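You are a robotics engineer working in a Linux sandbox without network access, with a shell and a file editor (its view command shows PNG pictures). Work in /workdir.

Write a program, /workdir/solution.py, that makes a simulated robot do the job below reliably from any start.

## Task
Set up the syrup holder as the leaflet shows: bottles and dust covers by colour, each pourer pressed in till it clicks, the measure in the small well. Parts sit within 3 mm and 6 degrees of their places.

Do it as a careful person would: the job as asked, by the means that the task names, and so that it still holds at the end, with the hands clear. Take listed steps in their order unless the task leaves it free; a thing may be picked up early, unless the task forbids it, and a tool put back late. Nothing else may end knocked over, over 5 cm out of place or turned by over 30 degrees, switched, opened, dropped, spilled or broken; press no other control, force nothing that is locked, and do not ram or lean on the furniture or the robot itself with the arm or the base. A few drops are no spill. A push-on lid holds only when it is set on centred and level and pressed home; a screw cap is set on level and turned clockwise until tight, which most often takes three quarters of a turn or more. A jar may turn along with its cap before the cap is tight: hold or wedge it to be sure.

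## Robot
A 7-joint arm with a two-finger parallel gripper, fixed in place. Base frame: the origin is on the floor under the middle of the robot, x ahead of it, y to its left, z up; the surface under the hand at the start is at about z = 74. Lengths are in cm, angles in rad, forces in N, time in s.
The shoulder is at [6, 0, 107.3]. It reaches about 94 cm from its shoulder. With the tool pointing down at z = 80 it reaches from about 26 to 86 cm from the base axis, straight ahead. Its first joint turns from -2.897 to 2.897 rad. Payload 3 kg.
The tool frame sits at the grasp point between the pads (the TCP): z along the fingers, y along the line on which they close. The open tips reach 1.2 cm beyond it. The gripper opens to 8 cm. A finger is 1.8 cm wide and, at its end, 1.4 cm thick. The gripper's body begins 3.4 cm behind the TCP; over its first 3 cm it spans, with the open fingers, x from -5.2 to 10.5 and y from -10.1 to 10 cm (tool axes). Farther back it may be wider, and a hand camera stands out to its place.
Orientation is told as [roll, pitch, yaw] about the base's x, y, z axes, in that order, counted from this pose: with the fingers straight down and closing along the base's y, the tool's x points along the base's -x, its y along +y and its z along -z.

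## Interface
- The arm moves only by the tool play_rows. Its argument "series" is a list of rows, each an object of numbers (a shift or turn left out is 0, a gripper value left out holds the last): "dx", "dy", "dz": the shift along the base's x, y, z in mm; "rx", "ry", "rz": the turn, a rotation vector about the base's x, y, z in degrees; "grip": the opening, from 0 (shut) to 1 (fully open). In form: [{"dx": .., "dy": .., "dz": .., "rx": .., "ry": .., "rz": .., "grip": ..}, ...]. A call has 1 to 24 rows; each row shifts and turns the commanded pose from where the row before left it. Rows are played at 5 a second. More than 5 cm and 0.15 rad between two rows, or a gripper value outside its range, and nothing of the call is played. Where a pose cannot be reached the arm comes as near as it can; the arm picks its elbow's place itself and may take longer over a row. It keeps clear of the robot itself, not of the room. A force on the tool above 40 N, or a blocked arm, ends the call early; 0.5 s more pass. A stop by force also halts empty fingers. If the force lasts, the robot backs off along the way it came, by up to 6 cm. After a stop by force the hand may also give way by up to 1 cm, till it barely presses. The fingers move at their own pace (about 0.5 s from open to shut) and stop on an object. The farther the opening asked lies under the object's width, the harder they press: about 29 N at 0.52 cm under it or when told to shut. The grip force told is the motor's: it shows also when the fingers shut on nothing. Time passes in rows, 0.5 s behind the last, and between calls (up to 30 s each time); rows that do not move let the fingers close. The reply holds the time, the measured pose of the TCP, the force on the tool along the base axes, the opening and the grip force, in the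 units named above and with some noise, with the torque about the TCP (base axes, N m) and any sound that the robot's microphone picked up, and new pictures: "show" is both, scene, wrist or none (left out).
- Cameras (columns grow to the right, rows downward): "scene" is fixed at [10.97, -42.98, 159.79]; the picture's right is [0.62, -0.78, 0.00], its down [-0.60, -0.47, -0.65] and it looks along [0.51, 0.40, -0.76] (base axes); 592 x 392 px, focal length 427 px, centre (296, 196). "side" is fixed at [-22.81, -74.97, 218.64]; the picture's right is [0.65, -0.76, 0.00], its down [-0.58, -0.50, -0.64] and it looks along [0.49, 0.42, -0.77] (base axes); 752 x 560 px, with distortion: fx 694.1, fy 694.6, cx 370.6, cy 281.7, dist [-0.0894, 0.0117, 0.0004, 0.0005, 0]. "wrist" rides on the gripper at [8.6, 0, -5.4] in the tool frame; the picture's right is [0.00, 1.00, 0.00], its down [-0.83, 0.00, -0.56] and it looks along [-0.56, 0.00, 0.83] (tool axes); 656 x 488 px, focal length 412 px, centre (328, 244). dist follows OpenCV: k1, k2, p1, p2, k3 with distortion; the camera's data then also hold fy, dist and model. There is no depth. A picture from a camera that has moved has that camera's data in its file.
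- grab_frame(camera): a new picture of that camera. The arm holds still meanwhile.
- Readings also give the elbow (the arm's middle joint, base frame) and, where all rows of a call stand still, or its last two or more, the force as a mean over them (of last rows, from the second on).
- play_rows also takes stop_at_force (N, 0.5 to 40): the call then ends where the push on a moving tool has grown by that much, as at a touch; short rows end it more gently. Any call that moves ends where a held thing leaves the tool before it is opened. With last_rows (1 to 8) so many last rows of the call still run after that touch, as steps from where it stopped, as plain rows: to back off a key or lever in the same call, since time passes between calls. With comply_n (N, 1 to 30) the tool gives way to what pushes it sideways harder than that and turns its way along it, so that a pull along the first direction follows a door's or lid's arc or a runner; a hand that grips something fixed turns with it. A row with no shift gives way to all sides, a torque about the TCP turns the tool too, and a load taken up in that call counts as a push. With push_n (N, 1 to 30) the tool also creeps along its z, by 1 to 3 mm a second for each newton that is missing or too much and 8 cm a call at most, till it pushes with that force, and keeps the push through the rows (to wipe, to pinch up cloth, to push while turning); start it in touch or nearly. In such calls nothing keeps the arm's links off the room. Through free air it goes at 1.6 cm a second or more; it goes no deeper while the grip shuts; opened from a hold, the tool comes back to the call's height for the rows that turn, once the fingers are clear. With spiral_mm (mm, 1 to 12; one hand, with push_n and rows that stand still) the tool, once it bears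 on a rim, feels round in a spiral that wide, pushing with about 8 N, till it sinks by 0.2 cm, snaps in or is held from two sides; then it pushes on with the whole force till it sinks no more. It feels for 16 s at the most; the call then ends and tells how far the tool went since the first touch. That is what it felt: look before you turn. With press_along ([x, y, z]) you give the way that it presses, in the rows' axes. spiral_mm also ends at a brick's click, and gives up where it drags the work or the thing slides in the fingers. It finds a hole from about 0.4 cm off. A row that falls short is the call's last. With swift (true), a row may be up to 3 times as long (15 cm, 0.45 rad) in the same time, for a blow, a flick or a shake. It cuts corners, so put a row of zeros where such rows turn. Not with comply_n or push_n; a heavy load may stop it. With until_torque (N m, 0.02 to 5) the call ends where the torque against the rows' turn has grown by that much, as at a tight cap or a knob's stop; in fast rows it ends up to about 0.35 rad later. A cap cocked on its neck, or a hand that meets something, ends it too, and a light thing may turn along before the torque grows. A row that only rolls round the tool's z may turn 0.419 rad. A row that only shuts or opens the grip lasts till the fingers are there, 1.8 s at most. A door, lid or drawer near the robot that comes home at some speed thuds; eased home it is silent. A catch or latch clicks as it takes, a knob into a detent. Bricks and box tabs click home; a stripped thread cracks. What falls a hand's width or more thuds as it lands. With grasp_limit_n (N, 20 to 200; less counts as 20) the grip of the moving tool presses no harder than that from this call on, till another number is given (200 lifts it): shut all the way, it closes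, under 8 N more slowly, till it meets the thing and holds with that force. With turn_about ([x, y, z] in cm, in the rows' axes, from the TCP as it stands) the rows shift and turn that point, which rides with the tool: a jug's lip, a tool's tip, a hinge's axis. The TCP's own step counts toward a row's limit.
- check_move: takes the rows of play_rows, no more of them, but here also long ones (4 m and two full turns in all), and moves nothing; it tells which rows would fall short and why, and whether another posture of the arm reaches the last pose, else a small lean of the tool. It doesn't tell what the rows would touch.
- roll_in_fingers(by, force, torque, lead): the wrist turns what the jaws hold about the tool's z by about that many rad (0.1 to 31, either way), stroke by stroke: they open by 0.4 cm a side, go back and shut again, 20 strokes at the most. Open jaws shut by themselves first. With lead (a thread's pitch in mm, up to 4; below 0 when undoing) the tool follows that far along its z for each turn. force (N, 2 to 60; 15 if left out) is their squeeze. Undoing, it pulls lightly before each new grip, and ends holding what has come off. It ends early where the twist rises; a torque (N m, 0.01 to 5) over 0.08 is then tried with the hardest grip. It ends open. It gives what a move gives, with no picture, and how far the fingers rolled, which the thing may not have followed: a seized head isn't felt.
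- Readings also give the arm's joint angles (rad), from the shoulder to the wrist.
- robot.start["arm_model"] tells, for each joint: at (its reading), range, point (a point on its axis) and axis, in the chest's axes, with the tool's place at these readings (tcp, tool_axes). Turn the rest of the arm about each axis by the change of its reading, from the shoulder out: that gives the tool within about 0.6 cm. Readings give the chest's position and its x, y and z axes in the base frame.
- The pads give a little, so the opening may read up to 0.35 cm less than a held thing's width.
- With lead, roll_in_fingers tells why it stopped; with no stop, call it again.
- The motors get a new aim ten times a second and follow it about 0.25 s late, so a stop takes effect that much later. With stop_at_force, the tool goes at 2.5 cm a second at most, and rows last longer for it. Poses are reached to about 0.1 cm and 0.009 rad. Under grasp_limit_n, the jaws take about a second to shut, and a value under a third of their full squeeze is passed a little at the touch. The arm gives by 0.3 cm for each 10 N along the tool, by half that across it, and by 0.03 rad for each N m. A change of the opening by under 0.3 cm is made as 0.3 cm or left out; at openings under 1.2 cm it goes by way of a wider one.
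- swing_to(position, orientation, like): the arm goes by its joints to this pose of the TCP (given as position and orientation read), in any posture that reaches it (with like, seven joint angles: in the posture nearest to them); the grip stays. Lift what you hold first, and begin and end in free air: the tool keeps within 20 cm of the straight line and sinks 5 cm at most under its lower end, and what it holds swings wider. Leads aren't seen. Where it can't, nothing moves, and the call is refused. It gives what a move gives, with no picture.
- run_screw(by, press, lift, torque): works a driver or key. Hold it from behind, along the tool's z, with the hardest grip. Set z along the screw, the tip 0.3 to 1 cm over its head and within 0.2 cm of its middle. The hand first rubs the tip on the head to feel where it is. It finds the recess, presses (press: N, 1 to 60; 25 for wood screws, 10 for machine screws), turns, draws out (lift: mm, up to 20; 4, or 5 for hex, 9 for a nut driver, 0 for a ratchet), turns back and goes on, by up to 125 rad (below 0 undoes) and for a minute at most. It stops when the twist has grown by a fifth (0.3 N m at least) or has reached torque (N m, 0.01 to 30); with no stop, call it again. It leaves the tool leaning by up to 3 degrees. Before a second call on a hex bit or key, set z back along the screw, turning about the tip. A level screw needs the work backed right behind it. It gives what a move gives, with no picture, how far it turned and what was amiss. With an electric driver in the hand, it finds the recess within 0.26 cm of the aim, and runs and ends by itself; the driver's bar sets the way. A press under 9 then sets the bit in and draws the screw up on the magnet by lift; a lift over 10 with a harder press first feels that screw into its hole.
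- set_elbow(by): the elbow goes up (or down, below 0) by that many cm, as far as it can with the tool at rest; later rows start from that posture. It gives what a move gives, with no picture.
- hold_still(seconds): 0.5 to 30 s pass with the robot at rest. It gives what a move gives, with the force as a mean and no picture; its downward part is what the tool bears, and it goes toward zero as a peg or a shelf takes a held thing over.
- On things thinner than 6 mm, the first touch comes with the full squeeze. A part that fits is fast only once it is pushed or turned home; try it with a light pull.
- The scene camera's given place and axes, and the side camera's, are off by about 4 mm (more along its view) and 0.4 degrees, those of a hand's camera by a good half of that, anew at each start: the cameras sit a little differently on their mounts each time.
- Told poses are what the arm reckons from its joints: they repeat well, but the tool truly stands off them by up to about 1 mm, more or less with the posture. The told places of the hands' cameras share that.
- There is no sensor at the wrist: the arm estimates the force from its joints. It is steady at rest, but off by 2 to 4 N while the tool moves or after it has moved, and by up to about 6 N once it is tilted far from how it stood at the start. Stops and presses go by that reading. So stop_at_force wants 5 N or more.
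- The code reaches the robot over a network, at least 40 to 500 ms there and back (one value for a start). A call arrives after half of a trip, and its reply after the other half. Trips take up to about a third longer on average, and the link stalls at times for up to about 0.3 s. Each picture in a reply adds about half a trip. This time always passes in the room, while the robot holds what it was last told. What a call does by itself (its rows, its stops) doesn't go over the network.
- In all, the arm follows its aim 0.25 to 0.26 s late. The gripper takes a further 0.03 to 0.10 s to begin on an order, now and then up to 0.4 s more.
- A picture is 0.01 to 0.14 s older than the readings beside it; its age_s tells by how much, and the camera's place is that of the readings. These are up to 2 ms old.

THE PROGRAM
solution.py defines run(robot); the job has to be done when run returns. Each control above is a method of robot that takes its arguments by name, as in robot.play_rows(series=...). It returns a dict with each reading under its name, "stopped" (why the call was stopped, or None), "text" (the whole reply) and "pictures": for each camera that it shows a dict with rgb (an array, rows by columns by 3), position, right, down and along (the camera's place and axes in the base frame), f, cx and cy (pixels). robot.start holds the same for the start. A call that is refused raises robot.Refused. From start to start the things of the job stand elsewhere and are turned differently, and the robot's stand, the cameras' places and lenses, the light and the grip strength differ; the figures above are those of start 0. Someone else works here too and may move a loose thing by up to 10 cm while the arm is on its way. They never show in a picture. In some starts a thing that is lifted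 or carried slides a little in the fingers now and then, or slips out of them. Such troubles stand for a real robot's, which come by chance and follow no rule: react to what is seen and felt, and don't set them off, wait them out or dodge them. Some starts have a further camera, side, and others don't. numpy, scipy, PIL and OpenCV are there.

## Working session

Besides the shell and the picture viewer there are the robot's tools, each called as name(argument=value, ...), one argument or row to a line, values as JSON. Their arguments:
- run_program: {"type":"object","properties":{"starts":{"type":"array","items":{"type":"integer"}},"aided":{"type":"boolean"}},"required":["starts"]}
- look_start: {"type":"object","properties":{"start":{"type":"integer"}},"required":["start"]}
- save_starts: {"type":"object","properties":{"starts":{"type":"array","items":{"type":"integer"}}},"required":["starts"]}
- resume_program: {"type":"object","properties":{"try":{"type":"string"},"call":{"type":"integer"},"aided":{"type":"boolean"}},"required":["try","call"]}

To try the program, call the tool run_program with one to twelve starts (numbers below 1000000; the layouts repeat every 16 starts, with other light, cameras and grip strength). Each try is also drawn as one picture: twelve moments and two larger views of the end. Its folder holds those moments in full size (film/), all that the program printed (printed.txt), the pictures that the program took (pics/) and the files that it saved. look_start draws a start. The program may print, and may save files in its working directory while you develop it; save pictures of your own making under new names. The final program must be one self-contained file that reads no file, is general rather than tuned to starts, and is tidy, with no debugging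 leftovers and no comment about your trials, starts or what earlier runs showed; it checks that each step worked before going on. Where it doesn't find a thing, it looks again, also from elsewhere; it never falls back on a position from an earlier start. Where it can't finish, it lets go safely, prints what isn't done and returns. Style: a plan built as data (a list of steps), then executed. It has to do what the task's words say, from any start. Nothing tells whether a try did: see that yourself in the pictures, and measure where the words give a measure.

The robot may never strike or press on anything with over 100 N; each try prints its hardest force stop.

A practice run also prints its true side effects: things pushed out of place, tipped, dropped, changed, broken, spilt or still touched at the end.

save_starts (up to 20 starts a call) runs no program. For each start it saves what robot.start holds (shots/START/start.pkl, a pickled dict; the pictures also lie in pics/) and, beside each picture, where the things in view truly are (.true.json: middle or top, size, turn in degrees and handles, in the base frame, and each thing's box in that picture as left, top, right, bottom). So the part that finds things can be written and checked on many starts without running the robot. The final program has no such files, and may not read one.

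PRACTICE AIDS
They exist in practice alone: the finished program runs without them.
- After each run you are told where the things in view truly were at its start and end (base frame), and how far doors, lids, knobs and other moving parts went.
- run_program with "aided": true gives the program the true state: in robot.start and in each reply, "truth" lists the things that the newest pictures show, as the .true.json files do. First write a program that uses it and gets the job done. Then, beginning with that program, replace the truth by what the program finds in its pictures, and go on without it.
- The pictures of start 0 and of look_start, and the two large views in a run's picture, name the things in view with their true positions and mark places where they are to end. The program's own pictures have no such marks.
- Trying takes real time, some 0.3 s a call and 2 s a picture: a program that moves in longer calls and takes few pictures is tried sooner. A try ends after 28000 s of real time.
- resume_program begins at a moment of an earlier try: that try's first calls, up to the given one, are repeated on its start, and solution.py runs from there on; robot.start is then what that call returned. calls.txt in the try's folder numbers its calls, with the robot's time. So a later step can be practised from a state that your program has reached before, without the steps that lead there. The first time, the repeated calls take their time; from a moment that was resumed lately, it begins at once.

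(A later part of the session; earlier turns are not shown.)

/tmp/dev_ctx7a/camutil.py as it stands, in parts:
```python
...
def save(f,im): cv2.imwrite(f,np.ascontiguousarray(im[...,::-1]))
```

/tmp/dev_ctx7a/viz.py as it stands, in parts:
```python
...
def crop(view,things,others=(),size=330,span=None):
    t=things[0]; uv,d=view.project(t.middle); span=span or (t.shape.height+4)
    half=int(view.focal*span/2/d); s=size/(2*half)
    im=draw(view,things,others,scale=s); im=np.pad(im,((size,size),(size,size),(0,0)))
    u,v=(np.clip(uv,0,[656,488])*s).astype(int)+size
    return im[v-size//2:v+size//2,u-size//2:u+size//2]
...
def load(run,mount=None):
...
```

View /workdir/start0/pics/000_scene.png

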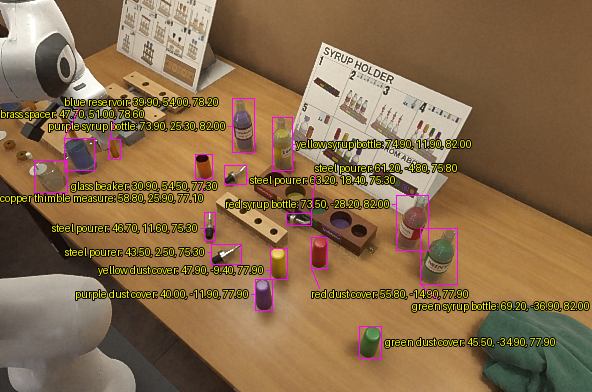

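run_program(
  starts=[324,325,326,327,346,351],
  aided=false,
)

```text
start 324: the program ran to its end; ended at 963 s after 420 calls; force stops 0; side effects: none; picture: runs/024_start324/film.png
truly, at the start (base frame, cm): red syrup bottle middle [71.8, -35.0, 82.0], turned -110.0 degrees; red dust cover middle [39.9, -26.8, 77.9], turned -13.0 degrees; yellow syrup bottle middle [67.2, 13.2, 82.0], turned -104.0 degrees; yellow dust cover middle [49.1, -18.3, 77.9], turned -54.0 degrees; green syrup bottle middle [60.8, -39.0, 82.0], turned 45.0 degrees; green dust cover middle [53.0, -40.8, 77.9], turned -26.0 degrees; purple syrup bottle middle [71.1, 22.1, 82.0], turned 153.0 degrees; purple dust cover middle [57.3, -27.6, 77.9], turned 11.0 degrees; copper thimble measure middle [44.5, 8.3, 77.1], turned -99.0 degrees; steel pourer middle [57.9, 15.2, 75.3], turned -1.0 degrees; steel pourer middle [42.8, -6.7, 75.3], turned 88.0 degrees; steel pourer middle [39.7, 0.2, 75.3], turned -115.0 degrees; steel pourer middle [51.3, -12.1, 75.3], turned -96.0 degrees; pourer block middle [54.4, 0.0, 75.3], turned -90.0 degrees; brass spacer middle [47.7, 46.0, 78.6], turned -90.0 degrees; blue reservoir middle [39.9, 49.0, 78.2], turned -90.0 degrees
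truly, at the end (base frame, cm): red syrup bottle middle [66.4, 2.5, 82.8], turned -110.0 degrees; red dust cover middle [66.3, 2.5, 93.8], turned -12.0 degrees; yellow syrup bottle middle [66.4, -4.6, 82.8], turned -104.0 degrees; yellow dust cover middle [66.3, -4.6, 93.8], turned -23.0 degrees; green syrup bottle middle [66.4, -11.6, 82.8], turned 44.0 degrees; green dust cover middle [66.4, -11.5, 93.8], turned -46.0 degrees; purple syrup bottle middle [66.3, -18.5, 82.8], turned 154.0 degrees; purple dust cover middle [66.3, -18.6, 93.8], turned 51.0 degrees; copper thimble measure middle [66.4, -23.8, 77.9], turned -168.0 degrees; steel pourer middle [66.4, 2.5, 92.5], turned -58.0 degrees; steel pourer middle [66.4, -4.6, 92.5], turned -64.0 degrees; steel pourer middle [66.3, -18.5, 92.5], turned -89.0 degrees; steel pourer middle [66.4, -11.6, 92.5], turned -49.0 degrees
The syrup holder is set up.

start 325: the program ran to its end; ended at 935 s after 428 calls; force stops 0; side effects: none; picture: runs/024_start325/film.png
truly, at the start (base frame, cm): red syrup bottle middle [86.5, -9.6, 82.0], turned -10.0 degrees; red dust cover middle [41.9, 6.4, 77.9], turned -98.0 degrees; yellow syrup bottle middle [65.5, 46.8, 82.0], turned -105.0 degrees; yellow dust cover middle [57.2, 14.2, 77.9], turned 18.0 degrees; green syrup bottle middle [72.7, -12.2, 82.0], turned 104.0 degrees; green dust cover middle [62.3, -3.0, 77.9], turned -107.0 degrees; purple syrup bottle middle [74.5, 43.1, 82.0], turned -40.0 degrees; purple dust cover middle [51.0, 9.6, 77.9], turned 175.0 degrees; copper thimble measure middle [40.4, 31.5, 77.1], turned 159.0 degrees; steel pourer middle [59.7, 34.3, 75.3], turned 68.0 degrees; steel pourer middle [54.4,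 32.5, 78.3], turned -90.0 degrees; steel pourer middle [58.9, 27.9, 75.3], turned 120.0 degrees; steel pourer middle [47.4, 22.5, 75.3], turned 147.0 degrees; pourer block middle [54.4, 30.0, 75.3], turned -90.0 degrees
truly, at the end (base frame, cm): red syrup bottle middle [66.4, 32.5, 82.8], turned 31.0 degrees; red dust cover middle [66.3, 32.5, 93.8], turned -98.0 degrees; yellow syrup bottle middle [66.4, 25.4, 82.8], turned -105.0 degrees; yellow dust cover middle [66.4, 25.4, 93.8], turned 18.0 degrees; green syrup bottle middle [66.4, 18.5, 82.8], turned 105.0 degrees; green dust cover middle [66.3, 18.5, 93.8], turned -87.0 degrees; purple syrup bottle middle [66.4, 11.5, 82.8], turned -60.0 degrees; purple dust cover middle [66.4, 11.5, 93.8], turned -179.0 degrees; copper thimble measure middle [66.4, 6.2, 77.9], turned 34.0 degrees; steel pourer middle [66.4, 32.5, 92.5], turned -52.0 degrees; steel pourer middle [66.4, 25.4, 92.5], turned -93.0 degrees; steel pourer middle [66.4, 18.5, 92.5], turned -36.0 degrees; steel pourer middle [66.4, 11.5, 92.5], turned -56.0 degrees
The syrup holder is set up.

start 326: the program ran to its end; ended at 1131 s after 474 calls; force stops 0; side effects: none; picture: runs/024_start326/film.png
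truly, at the start (base frame, cm): red syrup bottle middle [81.1, 40.6, 82.0], turned 42.0 degrees; red dust cover middle [40.0, 25.6, 77.9], turned -70.0 degrees; yellow syrup bottle middle [32.9, 65.2, 82.0], turned 72.0 degrees; yellow dust cover middle [47.4, 39.4, 77.9], turned 118.0 degrees; green syrup bottle middle [75.0, 32.1, 82.0], turned -149.0 degrees; green dust cover middle [66.2, 23.2, 77.9], turned 47.0 degrees; purple syrup bottle middle [42.7, 80.2, 82.0], turned -144.0 degrees; purple dust cover middle [52.9, 35.8, 77.9], turned 165.0 degrees; copper thimble measure middle [26.2, 76.9, 77.1], turned 48.0 degrees; steel pourer middle [26.6, 42.4, 75.3], turned -50.0 degrees; steel pourer middle [36.2, 55.5, 75.3], turned -57.0 degrees; steel pourer middle [32.5, 44.7, 75.3], turned -164.0 degrees; steel pourer middle [37.8, 35.2, 75.3], turned 4.0 degrees
truly, at the end (base frame, cm): red syrup bottle middle [41.6, 59.4, 82.8], turned 117.0 degrees; red dust cover middle [41.6, 59.4, 93.8], turned -78.0 degrees; yellow syrup bottle middle [46.6, 54.4, 82.8], turned 68.0 degrees; yellow dust cover middle [46.6, 54.4, 93.8], turned 179.0 degrees; green syrup bottle middle [51.7, 49.4, 82.8], turned -144.0 degrees; green dust cover middle [51.6, 49.4, 93.8], turned 82.0 degrees; purple syrup bottle middle [56.5, 44.4, 82.8], turned -129.0 degrees; purple dust cover middle [56.5, 44.3, 93.8], turned -170.0 degrees; copper thimble measure middle [60.2, 40.8, 77.9], turned 113.0 degrees; steel pourer middle [46.6, 54.4, 92.5], turned -65.0 degrees; steel pourer middle [41.6, 59.4, 92.5], turned -11.0 degrees; steel pourer middle [51.7, 49.4, 92.5], turned 134.0 degrees; steel pourer middle [56.5, 44.4, 92.5], turned -26.0 degrees
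pourer in the green bottle: the pourer is not where it was; looking again
The syrup holder is set up.

start 327: the program ran to its end; ended at 1073 s after 415 calls; force stops 0; side effects: none; picture: runs/024_start327/film.png
truly, at the start (base frame, cm): red syrup bottle middle [86.6, 22.3, 82.0], turned 96.0 degrees; red dust cover middle [63.2, 17.6, 77.9], turned -55.0 degrees; yellow syrup bottle middle [35.7, 58.0, 82.0], turned 46.0 degrees; yellow dust cover middle [53.3, 19.7, 77.9], turned 85.0 degrees; green syrup bottle middle [77.6, 18.4, 82.0], turned 135.0 degrees; green dust cover middle [58.2, 10.5, 77.9], turned -152.0 degrees; purple syrup bottle middle [55.3, 58.4, 82.0], turned 13.0 degrees; purple dust cover middle [67.9, 22.1, 77.9], turned 141.0 degrees; copper thimble measure middle [29.0, 61.4, 77.1], turned 6.0 degrees; steel pourer middle [34.1, 36.3, 75.3], turned 61.0 degrees; steel pourer middle [44.5, 45.0, 75.3], turned 146.0 degrees; steel pourer middle [41.4, 28.7, 75.3], turned -169.0 degrees; steel pourer middle [56.8, 33.2, 75.3], turned -21.0 degrees; pourer block middle [45.5, 38.5, 75.3], turned -45.0 degrees
truly, at the end (base frame, cm): red syrup bottle middle [52.3, 48.7, 82.8], turned 141.0 degrees; red dust cover middle [52.3, 48.6, 93.8], turned -50.0 degrees; yellow syrup bottle middle [57.3, 43.7, 82.8], turned 41.0 degrees; yellow dust cover middle [57.2, 43.8, 93.8], turned -144.0 degrees; green syrup bottle middle [62.0, 38.8, 82.8], turned 140.0 degrees; green dust cover middle [62.1, 38.8, 93.8], turned -147.0 degrees; purple syrup bottle middle [67.2, 33.8, 82.8], turned 8.0 degrees; purple dust cover middle [67.2, 33.9, 93.8], turned 117.0 degrees; copper thimble measure middle [70.7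, 30.1, 77.9], turned -71.0 degrees; steel pourer middle [62.0, 38.8, 92.5], turned -55.0 degrees; steel pourer middle [67.2, 33.8, 92.5], turned -61.0 degrees; steel pourer middle [52.3, 48.7, 92.5], turned -78.0 degrees; steel pourer middle [57.3, 43.7, 92.5], turned -74.0 degrees
yellow dust cover: the yellow dust cover slipped out; looking again
The syrup holder is set up.

start 346: the program ran to its end; ended at 1334 s after 558 calls; force stops 0; side effects: none; picture: runs/024_start346/film.png
truly, at the start (base frame, cm): red syrup bottle middle [29.1, -75.2, 82.0], turned -119.0 degrees; red dust cover middle [17.9, -61.1, 77.9], turned -32.0 degrees; yellow syrup bottle middle [64.1, -42.8, 82.0], turned -144.0 degrees; yellow dust cover middle [26.5, -34.1, 77.9], turned 115.0 degrees; green syrup bottle middle [20.6, -69.1, 82.0], turned -150.0 degrees; green dust cover middle [24.4, -57.5, 77.9], turned -32.0 degrees; purple syrup bottle middle [69.9, -23.5, 82.0], turned -171.0 degrees; purple dust cover middle [17.0, -42.1, 77.9], turned -49.0 degrees; copper thimble measure middle [56.7, -18.1, 77.1], turned 125.0 degrees; steel pourer middle [50.4, -33.6, 75.3], turned -168.0 degrees; steel pourer middle [36.1, -24.9, 75.3], turned 54.0 degrees; steel pourer middle [41.7, -44.2, 75.9], turned 8.0 degrees; steel pourer middle [36.7, -40.2, 78.3], turned -135.0 degrees; pourer block middle [42.0, -34.9, 75.3], turned -135.0 degrees
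truly, at the end (base frame, cm): red syrup bottle middle [52.1, -41.6, 82.8], turned -115.0 degrees; red dust cover middle [52.2, -41.7, 93.8], turned -27.0 degrees; yellow syrup bottle middle [47.2, -46.6, 82.8], turned -150.0 degrees; yellow dust cover middle [47.2, -46.6, 93.8], turned 140.0 degrees; green syrup bottle middle [42.4, -51.7, 82.8], turned -145.0 degrees; green dust cover middle [42.4, -51.6, 93.8], turned -67.0 degrees; purple syrup bottle middle [37.4, -56.5, 82.8], turned -176.0 degrees; purple dust cover middle [37.2, -56.5, 93.8], turned -14.0 degrees; copper thimble measure middle [33.7, -60.3, 77.9], turned 30.0 degrees; steel pourer middle [47.2, -46.6, 92.5], turned -110.0 degrees; steel pourer middle [42.4, -51.7, 92.5], turned -115.0 degrees; steel pourer middle [37.4, -56.5, 92.5], turned -138.0 degrees; steel pourer middle [52.1, -41.6, 92.5], turned -126.0 degrees
The syrup holder is set up.

start 351: the program ran to its end; ended at 1134 s after 446 calls; force stops 0; side effects: none; picture: runs/024_start351/film.png
truly, at the start (base frame, cm): red syrup bottle middle [39.7, -77.7, 82.0], turned -46.0 degrees; red dust cover middle [30.3, -51.3, 77.9], turned -37.0 degrees; yellow syrup bottle middle [67.9, -26.7, 82.0], turned 140.0 degrees; yellow dust cover middle [34.0, -31.9, 77.9], turned -143.0 degrees; green syrup bottle middle [31.7, -61.2, 82.0], turned -27.0 degrees; green dust cover middle [18.9, -47.8, 77.9], turned 142.0 degrees; purple syrup bottle middle [81.7, -34.6, 82.0], turned -84.0 degrees; purple dust cover middle [30.4, -38.4, 77.9], turned -61.0 degrees; copper thimble measure middle [67.7, -15.6, 77.1], turned 72.0 degrees; steel pourer middle [44.5, -15.8, 75.3], turned -3.0 degrees; steel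 pourer middle [56.4, -28.3, 75.3], turned 24.0 degrees; steel pourer middle [47.3, -29.6, 78.3], turned -135.0 degrees; steel pourer middle [38.9, -23.0, 75.3], turned -117.0 degrees; pourer block middle [49.1, -27.9, 75.3], turned -135.0 degrees
truly, at the end (base frame, cm): red syrup bottle middle [59.3, -34.5, 82.8], turned -20.0 degrees; red dust cover middle [59.4, -34.6, 93.8], turned -32.0 degrees; yellow syrup bottle middle [54.3, -39.6, 82.8], turned 135.0 degrees; yellow dust cover middle [54.3, -39.5, 93.8], turned -147.0 degrees; green syrup bottle middle [49.4, -44.5, 82.8], turned -22.0 degrees; green dust cover middle [49.4, -44.6, 93.8], turned 179.0 degrees; purple syrup bottle middle [44.5, -49.4, 82.8], turned -79.0 degrees; purple dust cover middle [44.4, -49.5, 93.8], turned -36.0 degrees; copper thimble measure middle [40.8, -53.2, 77.9], turned -13.0 degrees; steel pourer middle [54.3, -39.6, 92.5], turned -98.0 degrees; steel pourer middle [44.5, -49.4, 92.5], turned 41.0 degrees; steel pourer middle [59.3, -34.5, 92.5], turned -136.0 degrees; steel pourer middle [49.4, -44.5, 92.5], turned -86.0 degrees
freeing a pourer: the pourer slipped out; looking again
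The syrup holder is set up.
```

View /workdir/runs/024_start346/film.png

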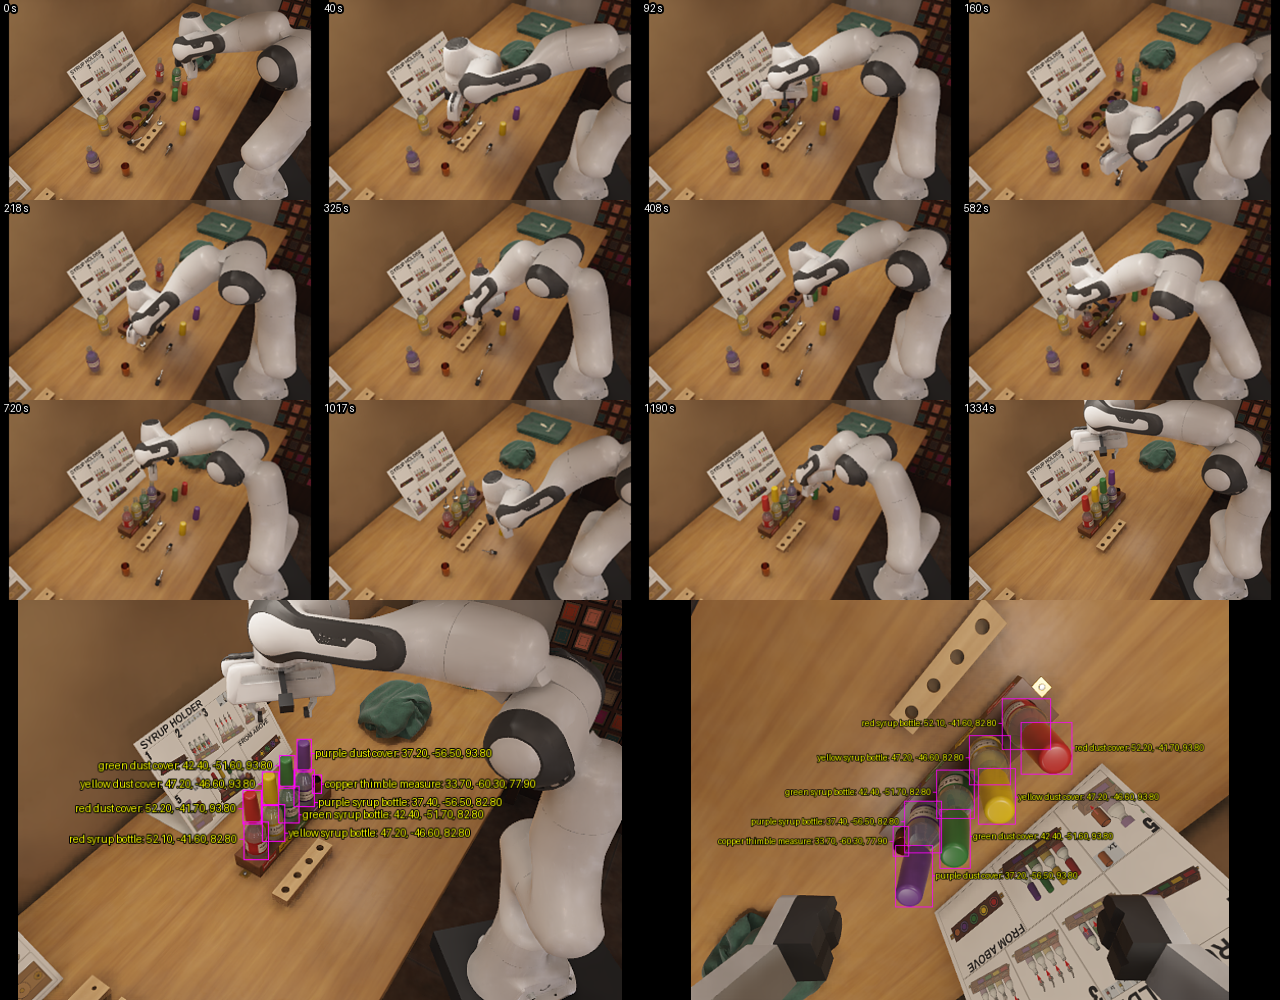

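View /workdir/runs/024_start327/film.png

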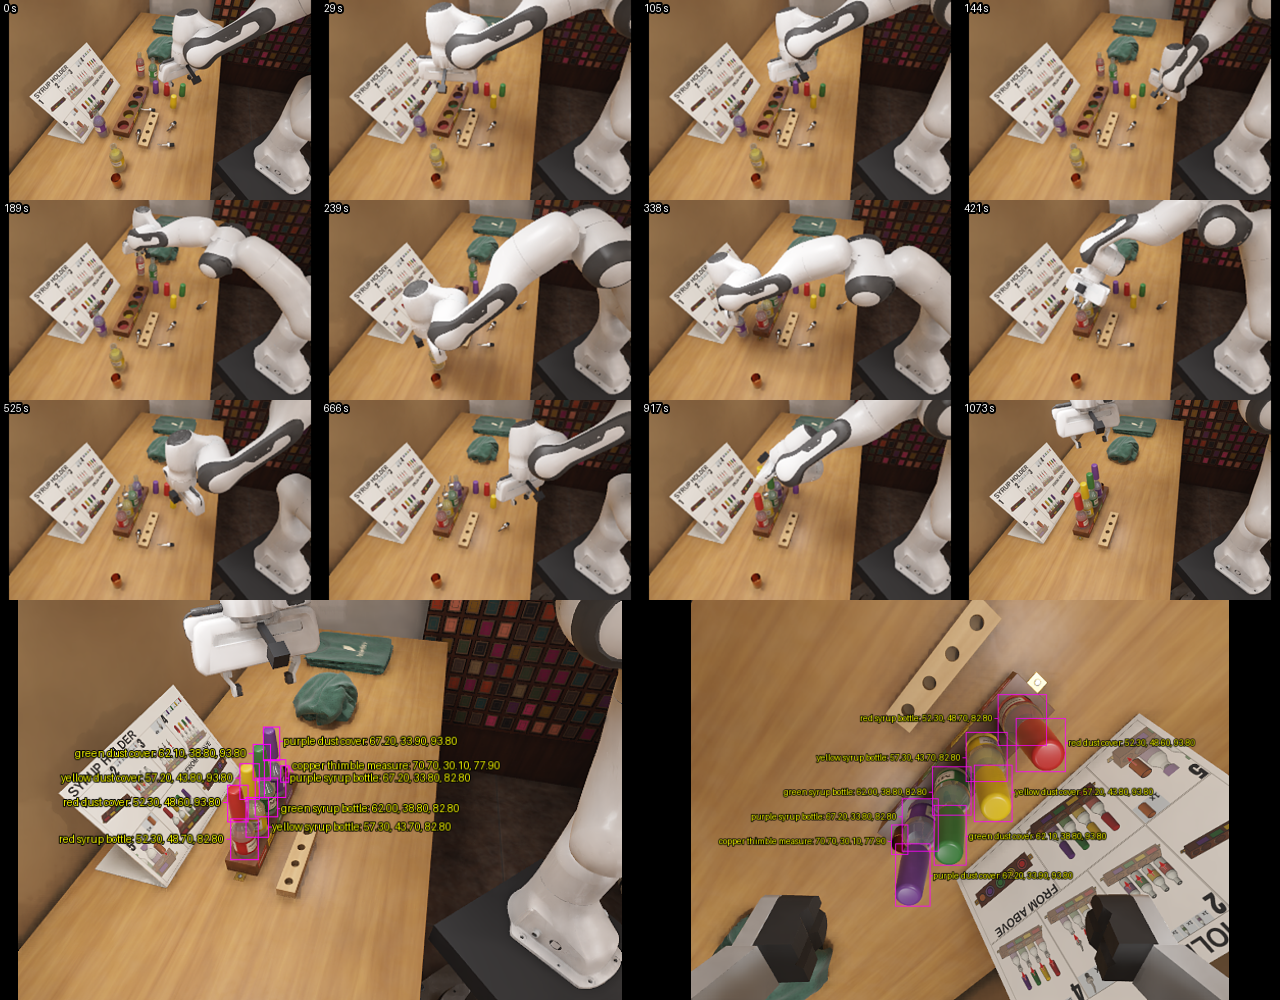

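View /workdir/runs/024_start351/film.png

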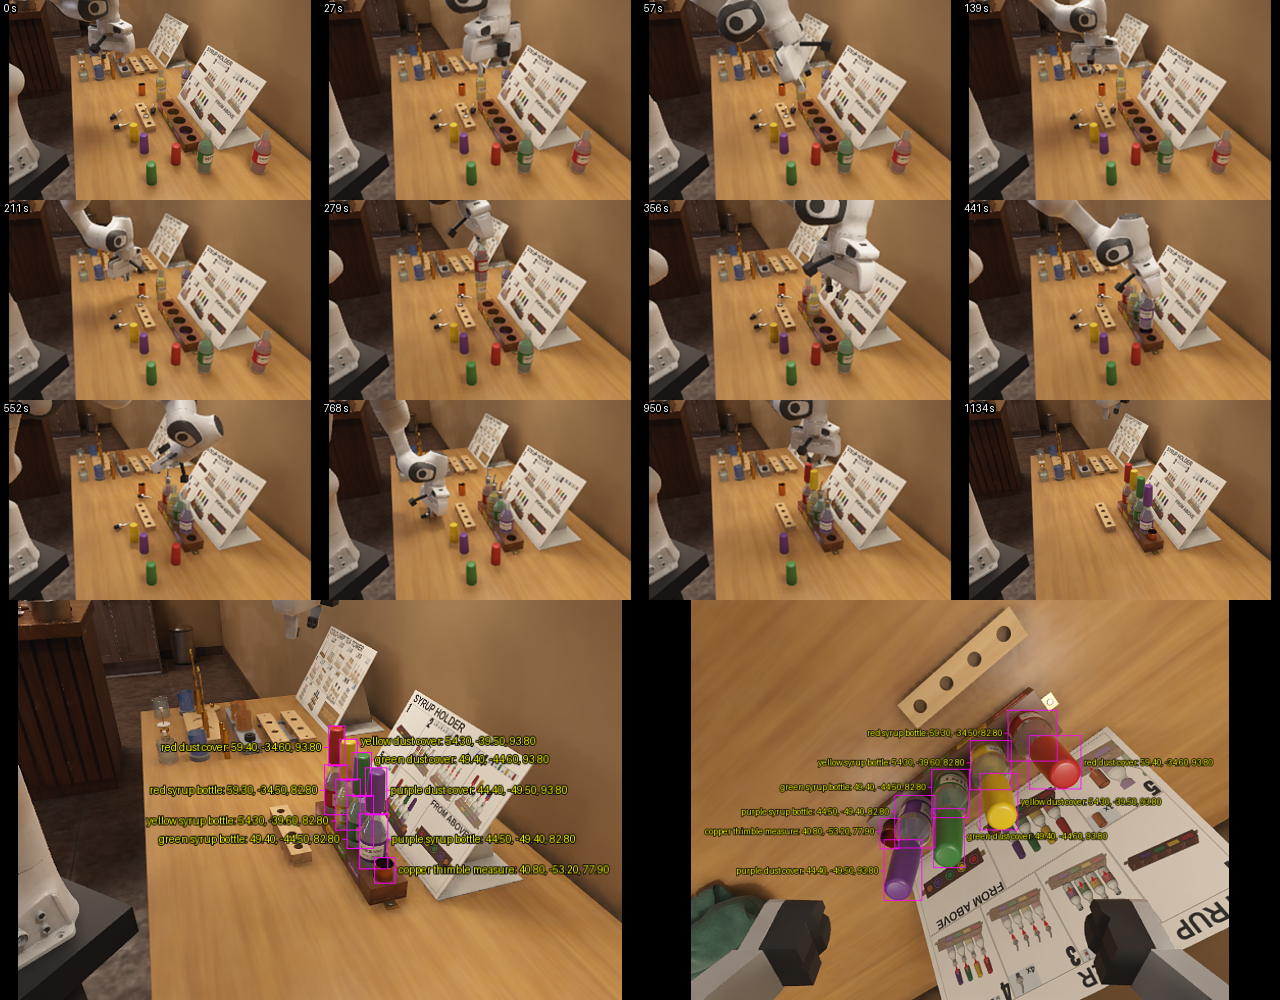

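```bash
cd /workdir; for d in runs/02[234]_start*; do echo $d $(grep -c . $d/calls.txt) $(awk '{print $4}' $d/calls.txt | sort | uniq -c | tr '\n' ' '); done; cmp solution.py runs/024_start346/solution.py && cmp solution.py runs/022_start312/solution.py && echo same
```

```text
runs/022_start312 395 119 grab_frame 270 play_rows 2 set_elbow 4 swing_to
runs/022_start313 368 109 grab_frame 251 play_rows 3 set_elbow 5 swing_to
runs/022_start314 426 129 grab_frame 291 play_rows 2 set_elbow 4 swing_to
runs/022_start315 424 127 grab_frame 289 play_rows 2 set_elbow 6 swing_to
runs/022_start317 444 133 grab_frame 305 play_rows 2 set_elbow 4 swing_to
runs/022_start319 439 134 grab_frame 298 play_rows 2 set_elbow 5 swing_to
runs/023_start316 395 119 grab_frame 271 play_rows 1 set_elbow 4 swing_to
runs/023_start318 443 137 grab_frame 300 play_rows 2 set_elbow 4 swing_to
runs/023_start320 448 137 grab_frame 303 play_rows 4 set_elbow 4 swing_to
runs/023_start321 459 141 grab_frame 313 play_rows 1 set_elbow 4 swing_to
runs/023_start322 423 125 grab_frame 287 play_rows 6 set_elbow 5 swing_to
runs/023_start323 368 112 grab_frame 251 play_rows 1 set_elbow 4 swing_to
runs/024_start324 420 125 grab_frame 286 play_rows 3 set_elbow 6 swing_to
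runs/024_start325 428 128 grab_frame 289 play_rows 5 set_elbow 6 swing_to
runs/024_start326 474 143 grab_frame 321 play_rows 4 set_elbow 6 swing_to
runs/024_start327 415 127 grab_frame 283 play_rows 1 set_elbow 4 swing_to
runs/024_start346 558 170 grab_frame 378 play_rows 5 set_elbow 5 swing_to
runs/024_start351 446 136 grab_frame 305 play_rows 1 set_elbow 4 swing_to
same
```

run_program(
  starts=[328,329,330,331,332,333],
  aided=false,
)

```text
start 328: the program ran to its end; ended at 832 s after 398 calls; force stops 0; side effects: none; picture: runs/025_start328/film.png
truly, at the start (base frame, cm): red syrup bottle middle [72.4, -26.2, 82.0], turned 155.0 degrees; red dust cover middle [45.0, -8.1, 77.9], turned -171.0 degrees; yellow syrup bottle middle [64.6, 32.6, 82.0], turned -73.0 degrees; yellow dust cover middle [57.6, -2.2, 77.9], turned -37.0 degrees; green syrup bottle middle [56.2, -19.2, 82.0], turned 126.0 degrees; green dust cover middle [38.7, -8.9, 77.9], turned 33.0 degrees; purple syrup bottle middle [74.7, 27.5, 82.0], turned 163.0 degrees; purple dust cover middle [51.6, -6.4, 77.9], turned -89.0 degrees; copper thimble measure middle [52.6, 32.2, 77.1], turned -111.0 degrees; steel pourer middle [46.1, 19.5, 75.3], turned -120.0 degrees; steel pourer middle [57.6, 16.2, 78.3], turned -90.0 degrees; steel pourer middle [53.5, 10.6, 75.3], turned -177.0 degrees; steel pourer middle [45.7, 5.0, 75.3], turned -123.0 degrees; rumpled green t-shirt middle [64.3, -53.1, 78.3], its own corners (two of the hem, then the upper outer ends) [[68.8, -61.5, 74.2], [70.4, -44.4, 74.2], [69.4, -46.7, 76.8], [67.4, -49.7, 74.1]], the middle of its top edge [75.5, -50.2, 74.9], 13% lying open
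truly, at the end (base frame, cm): red syrup bottle middle [66.3, 17.6, 82.8], turned 154.0 degrees; red dust cover middle [66.3, 17.5, 93.8], turned -171.0 degrees; yellow syrup bottle middle [66.5, 10.4, 82.8], turned -73.0 degrees; yellow dust cover middle [66.5, 10.3, 93.8], turned -37.0 degrees; green syrup bottle middle [66.3, 3.4, 82.8], turned 126.0 degrees; green dust cover middle [66.4, 3.4, 93.8], turned 23.0 degrees; purple syrup bottle middle [66.4, -3.5, 82.8], turned 163.0 degrees; purple dust cover middle [66.3, -3.6, 93.8], turned -94.0 degrees; copper thimble measure middle [66.5, -8.8, 77.9], turned 158.0 degrees; steel pourer middle [66.3, 3.4, 92.5], turned -61.0 degrees; steel pourer middle [66.3, 17.6, 92.5], turned -91.0 degrees; steel pourer middle [66.4, -3.5, 92.5], turned -46.0 degrees; steel pourer middle [66.5, 10.4, 92.5], turned -40.0 degrees; pourer block middle [57.6, 13.7, 75.3], turned -90.0 degrees
The syrup holder is set up.

start 329: the program ran to its end; ended at 879 s after 388 calls; force stops 0; side effects: none; picture: runs/025_start329/film.png
truly, at the start (base frame, cm): red syrup bottle middle [80.7, -36.2, 82.0], turned -63.0 degrees; red dust cover middle [50.3, -31.8, 77.9], turned -41.0 degrees; yellow syrup bottle middle [68.1, 13.5, 82.0], turned -43.0 degrees; yellow dust cover middle [47.9, -20.0, 77.9], turned 37.0 degrees; green syrup bottle middle [58.8, -35.8, 82.0], turned 93.0 degrees; green dust cover middle [43.3, -38.5, 77.9], turned -156.0 degrees; purple syrup bottle middle [79.0, 16.8, 82.0], turned 146.0 degrees; purple dust cover middle [57.5, -21.8, 77.9], turned -85.0 degrees; copper thimble measure middle [41.8, 11.9, 77.1], turned -149.0 degrees; steel pourer middle [50.5, 13.1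, 75.3], turned 15.0 degrees; steel pourer middle [58.9, 6.3, 78.3], turned -90.0 degrees; steel pourer middle [51.9, -0.5, 75.3], turned -115.0 degrees; steel pourer middle [51.1, -19.4, 75.8], turned -5.0 degrees
truly, at the end (base frame, cm): red syrup bottle middle [66.3, 2.5, 82.8], turned -43.0 degrees; red dust cover middle [66.2, 2.5, 93.8], turned -41.0 degrees; yellow syrup bottle middle [66.4, -4.5, 82.8], turned -84.0 degrees; yellow dust cover middle [66.5, -4.5, 93.8], turned 67.0 degrees; green syrup bottle middle [66.3, -11.5, 82.8], turned 94.0 degrees; green dust cover middle [66.3, -11.4, 93.8], turned -175.0 degrees; purple syrup bottle middle [66.4, -18.5, 82.8], turned 146.0 degrees; purple dust cover middle [66.4, -18.6, 93.8], turned -112.0 degrees; copper thimble measure middle [66.4, -23.8, 77.9], turned 121.0 degrees; steel pourer middle [66.4, -4.5, 92.5], turned -172.0 degrees; steel pourer middle [66.3, 2.5, 92.5], turned -86.0 degrees; steel pourer middle [66.3, -11.5, 92.5], turned -62.0 degrees; steel pourer middle [66.4, -18.5, 92.5], turned 116.0 degrees
The syrup holder is set up.

start 330: the program ran to its end; ended at 1214 s after 456 calls; force stops 0; side effects: none; picture: runs/025_start330/film.png
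truly, at the start (base frame, cm): red syrup bottle middle [29.1, -75.2, 82.0], turned -119.0 degrees; red dust cover middle [17.9, -61.1, 77.9], turned -32.0 degrees; yellow syrup bottle middle [64.1, -42.8, 82.0], turned -144.0 degrees; yellow dust cover middle [26.5, -34.1, 77.9], turned 115.0 degrees; green syrup bottle middle [20.6, -69.1, 82.0], turned -150.0 degrees; green dust cover middle [24.4, -57.5, 77.9], turned -32.0 degrees; purple syrup bottle middle [69.9, -23.5, 82.0], turned -171.0 degrees; purple dust cover middle [17.0, -42.1, 77.9], turned -49.0 degrees; copper thimble measure middle [56.7, -18.1, 77.1], turned 125.0 degrees; steel pourer middle [50.4, -33.6, 75.3], turned -168.0 degrees; steel pourer middle [36.1, -24.9, 75.3], turned 54.0 degrees; steel pourer middle [41.7, -44.2, 75.9], turned 8.0 degrees; steel pourer middle [36.7, -40.2, 78.3], turned -135.0 degrees; pourer block middle [42.0, -34.9, 75.3], turned -135.0 degrees; brass spacer middle [69.8, 2.3, 78.6], turned -135.0 degrees
truly, at the end (base frame, cm): red syrup bottle middle [52.1, -41.6, 82.8], turned -115.0 degrees; red dust cover middle [52.1, -41.6, 93.8], turned -27.0 degrees; yellow syrup bottle middle [47.2, -46.5, 82.8], turned -150.0 degrees; yellow dust cover middle [47.3, -46.5, 93.8], turned 150.0 degrees; green syrup bottle middle [42.2, -51.5, 82.8], turned -145.0 degrees; green dust cover middle [42.1, -51.5, 93.8], turned 2.0 degrees; purple syrup bottle middle [37.4, -56.7, 82.8], turned -170.0 degrees; purple dust cover middle [37.4, -56.7, 93.8], turned -73.0 degrees; copper thimble measure middle [33.7, -60.3, 77.9], turned 30.0 degrees; steel pourer middle [47.2, -46.5, 92.5], turned -179.0 degrees; steel pourer middle [42.2, -51.5, 92.5], turned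 73.0 degrees; steel pourer middle [37.4, -56.7, 92.5], turned -136.0 degrees; steel pourer middle [52.1, -41.6, 92.5], turned -129.0 degrees
pourer in the green bottle: the pourer is not where it was; looking again
The syrup holder is set up.

start 331: the program ran to its end; ended at 1136 s after 447 calls; force stops 0; side effects: none; picture: runs/025_start331/film.png
truly, at the start (base frame, cm): red syrup bottle middle [80.3, 41.0, 82.0], turned -28.0 degrees; red dust cover middle [44.8, 24.5, 77.9], turned 114.0 degrees; yellow syrup bottle middle [54.8, 64.4, 82.0], turned -44.0 degrees; yellow dust cover middle [53.7, 32.5, 77.9], turned -121.0 degrees; green syrup bottle middle [75.7, 25.8, 82.0], turned -157.0 degrees; green dust cover middle [66.6, 10.7, 77.9], turned -178.0 degrees; purple syrup bottle middle [49.8, 76.7, 82.0], turned -41.0 degrees; purple dust cover middle [62.4, 30.7, 77.9], turned 8.0 degrees; copper thimble measure middle [38.4, 70.0, 77.1], turned 138.0 degrees; steel pourer middle [36.7, 61.2, 75.3], turned 86.0 degrees; steel pourer middle [41.4, 38.4, 75.3], turned 52.0 degrees; steel pourer middle [49.0, 47.9, 75.3], turned 32.0 degrees; steel pourer middle [54.8, 45.3, 75.9], turned 102.0 degrees; glass beaker middle [-6.1, 63.9, 77.3], turned -45.0 degrees; blue reservoir middle [0.6, 69.9, 78.2], turned -45.0 degrees; brass spacer middle [8.3, 73.3, 78.6], turned -45.0 degrees
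truly, at the end (base frame, cm): red syrup bottle middle [52.3, 55.7, 82.8], turned -3.0 degrees; red dust cover middle [52.3, 55.7, 93.8], turned 119.0 degrees; yellow syrup bottle middle [57.1, 50.8, 82.8], turned -39.0 degrees; yellow dust cover middle [57.2, 50.7, 93.8], turned -96.0 degrees; green syrup bottle middle [62.2, 45.9, 82.8], turned -151.0 degrees; green dust cover middle [62.2, 45.9, 93.8], turned -133.0 degrees; purple syrup bottle middle [67.2, 40.9, 82.8], turned -47.0 degrees; purple dust cover middle [67.3, 40.8, 93.8], turned 32.0 degrees; copper thimble measure middle [70.8, 37.3, 77.9], turned 171.0 degrees; steel pourer middle [57.1, 50.8, 92.5], turned -63.0 degrees; steel pourer middle [52.3, 55.7, 92.5], turned -82.0 degrees; steel pourer middle [62.2, 45.9, 92.5], turned -66.0 degrees; steel pourer middle [67.2, 40.9, 92.5], turned -64.0 degrees
green dust cover: the green dust cover slipped out; looking again
The syrup holder is set up.

start 332: the program ran to its end; ended at 832 s after 394 calls; force stops 0; side effects: none; picture: runs/025_start332/film.png
truly, at the start (base frame, cm): red syrup bottle middle [84.1, -36.6, 82.0], turned -44.0 degrees; red dust cover middle [60.8, -26.2, 77.9], turned 0.0 degrees; yellow syrup bottle middle [71.1, 21.3, 82.0], turned 138.0 degrees; yellow dust cover middle [62.8, -17.2, 77.9], turned 60.0 degrees; green syrup bottle middle [71.6, -38.2, 82.0], turned 107.0 degrees; green dust cover middle [57.1, -39.8, 77.9], turned -120.0 degrees; purple syrup bottle middle [91.2, 19.2, 82.0], turned 179.0 degrees; purple dust cover middle [45.6, -15.8, 77.9], turned 48.0 degrees; copper thimble measure middle [53.5, 7.5, 77.1], turned -108.0 degrees; steel pourer middle [70.0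, 12.6, 75.3], turned 32.0 degrees; steel pourer middle [65.0, 1.5, 75.3], turned -108.0 degrees; steel pourer middle [53.5, -11.8, 78.3], turned -94.0 degrees; steel pourer middle [64.4, -7.1, 75.3], turned -135.0 degrees; pourer block middle [53.7, -9.3, 75.3], turned -94.0 degrees
truly, at the end (base frame, cm): red syrup bottle middle [71.4, 2.4, 82.8], turned 126.0 degrees; red dust cover middle [71.4, 2.3, 93.8], turned 1.0 degrees; yellow syrup bottle middle [71.4, -4.6, 82.8], turned 138.0 degrees; yellow dust cover middle [71.4, -4.6, 93.8], turned 71.0 degrees; green syrup bottle middle [71.3, -11.6, 82.8], turned 107.0 degrees; green dust cover middle [71.2, -11.5, 93.8], turned -143.0 degrees; purple syrup bottle middle [71.4, -18.5, 82.8], turned -51.0 degrees; purple dust cover middle [71.4, -18.4, 93.8], turned 86.0 degrees; copper thimble measure middle [71.5, -23.7, 77.9], turned 171.0 degrees; steel pourer middle [71.3, -11.6, 92.5], turned -119.0 degrees; steel pourer middle [71.4, -4.6, 92.5], turned -77.0 degrees; steel pourer middle [71.4, 2.4, 92.5], turned -90.0 degrees; steel pourer middle [71.4, -18.5, 92.5], turned -81.0 degrees
The syrup holder is set up.

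start 333: the program ran to its end; ended at 1048 s after 443 calls; force stops 0; side effects: none; picture: runs/025_start333/film.png
truly, at the start (base frame, cm): red syrup bottle middle [75.1, -26.3, 82.0], turned 75.0 degrees; red dust cover middle [55.3, -20.5, 77.9], turned -89.0 degrees; yellow syrup bottle middle [69.9, 28.6, 82.0], turned -5.0 degrees; yellow dust cover middle [52.2, -12.1, 77.9], turned -93.0 degrees; green syrup bottle middle [66.9, -30.9, 82.0], turned 21.0 degrees; green dust cover middle [33.5, -22.7, 77.9], turned -170.0 degrees; purple syrup bottle middle [75.2, 16.9, 82.0], turned 88.0 degrees; purple dust cover middle [42.6, -15.8, 77.9], turned -115.0 degrees; copper thimble measure middle [61.2, 25.2, 77.1], turned -16.0 degrees; steel pourer middle [45.3, 11.2, 75.3], turned 116.0 degrees; steel pourer middle [60.5, 8.3, 75.3], turned -93.0 degrees; steel pourer middle [47.3, -5.1, 75.3], turned -4.0 degrees; steel pourer middle [51.0, -6.3, 75.3], turned -142.0 degrees; pourer block middle [54.4, 5.0, 75.3], turned -90.0 degrees
truly, at the end (base frame, cm): red syrup bottle middle [66.3, 7.4, 82.8], turned 74.0 degrees; red dust cover middle [66.3, 7.4, 93.8], turned -89.0 degrees; yellow syrup bottle middle [66.3, 0.4, 82.8], turned -5.0 degrees; yellow dust cover middle [66.3, 0.4, 93.8], turned -107.0 degrees; green syrup bottle middle [66.4, -6.6, 82.8], turned 21.0 degrees; green dust cover middle [66.4, -6.6, 93.8], turned 170.0 degrees; purple syrup bottle middle [66.4, -13.6, 82.8], turned 88.0 degrees; purple dust cover middle [66.3, -13.6, 93.8], turned -85.0 degrees; copper thimble measure middle [66.5, -18.7, 77.9], turned -106.0 degrees; steel pourer middle [66.3, 0.4, 92.5], turned -56.0 degrees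; steel pourer middle [66.3, 7.4, 92.5], turned -56.0 degrees; steel pourer middle [66.4, -6.6, 92.5], turned -70.0 degrees; steel pourer middle [66.4, -13.6, 92.5], turned -63.0 degrees
The syrup holder is set up.
```

```bash
cd /workdir; md5sum solution.py /tmp/final_v1.py runs/025_start333/solution.py; python3 - <<'E'
from PIL import Image
import glob,json,numpy as np
ends={324:(66.4,-23.8),325:(66.4,6.2),326:(60.2,40.8),327:(70.7,30.1),346:(33.7,-60.3),351:(40.8,-53.2),328:(66.5,-8.8),329:(66.4,-23.8),330:(33.7,-60.3),331:(70.8,37.3),332:(71.5,-23.7),333:(66.5,-18.7)}
W=Image.new('RGB',(1200,900)); V=Image.new('RGB',(1440,1280))
for i,(s,xy) in enumerate(ends.items()):
    d=glob.glob(f'runs/02[45]_start{s}')[0]
    f=sorted(glob.glob(d+'/pics/*_wrist.json'))[-3]
    c=json.load(open(f)); A=np.array([c['right'],c['down'],c['along']]).T; q=(np.array([*xy,80.])-np.array(c['position']))@A
    u,v=c['cx']+c['f']*q[0]/q[2],c['cy']+c['f']*q[1]/q[2]; h=c['f']*6/q[2]
    W.paste(Image.open(f[:-4]+'png').convert('RGB').crop((int(u-h),int(v-h),int(u+h),int(v+h))).resize((300,300),Image.BICUBIC),(300*(i%4),300*(i//4)))
    V.paste(Image.open(sorted(glob.glob(d+'/film/*.png'))[-1]).convert('RGB').resize((480,320)),(480*(i%3),320*(i//3)))
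W.save('v/b.png'); V.save('v/ends.png')
E
grep -H "again\|Not done\|Stopped" runs/02[2-5]_start*/printed.txt; grep -l "is set up" runs/02[2-5]_start*/printed.txt | wc -l
```

```text
b815462690aa5a259555785a53a27f7b  solution.py
b815462690aa5a259555785a53a27f7b  /tmp/final_v1.py
b815462690aa5a259555785a53a27f7b  runs/025_start333/solution.py
runs/022_start319/printed.txt:freeing a pourer: the pourer did not stay as it was put; looking again
runs/023_start318/printed.txt:copper measure: the copper measure is not where it was; looking again
runs/023_start320/printed.txt:pourer in the red bottle: the pourer is not where it was; looking again
runs/023_start321/printed.txt:pourer in the green bottle: the pourer is not where it was; looking again
runs/024_start326/printed.txt:pourer in the green bottle: the pourer is not where it was; looking again
runs/024_start327/printed.txt:yellow dust cover: the yellow dust cover slipped out; looking again
runs/024_start351/printed.txt:freeing a pourer: the pourer slipped out; looking again
runs/025_start330/printed.txt:pourer in the green bottle: the pourer is not where it was; looking again
runs/025_start331/printed.txt:green dust cover: the green dust cover slipped out; looking again
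24
```

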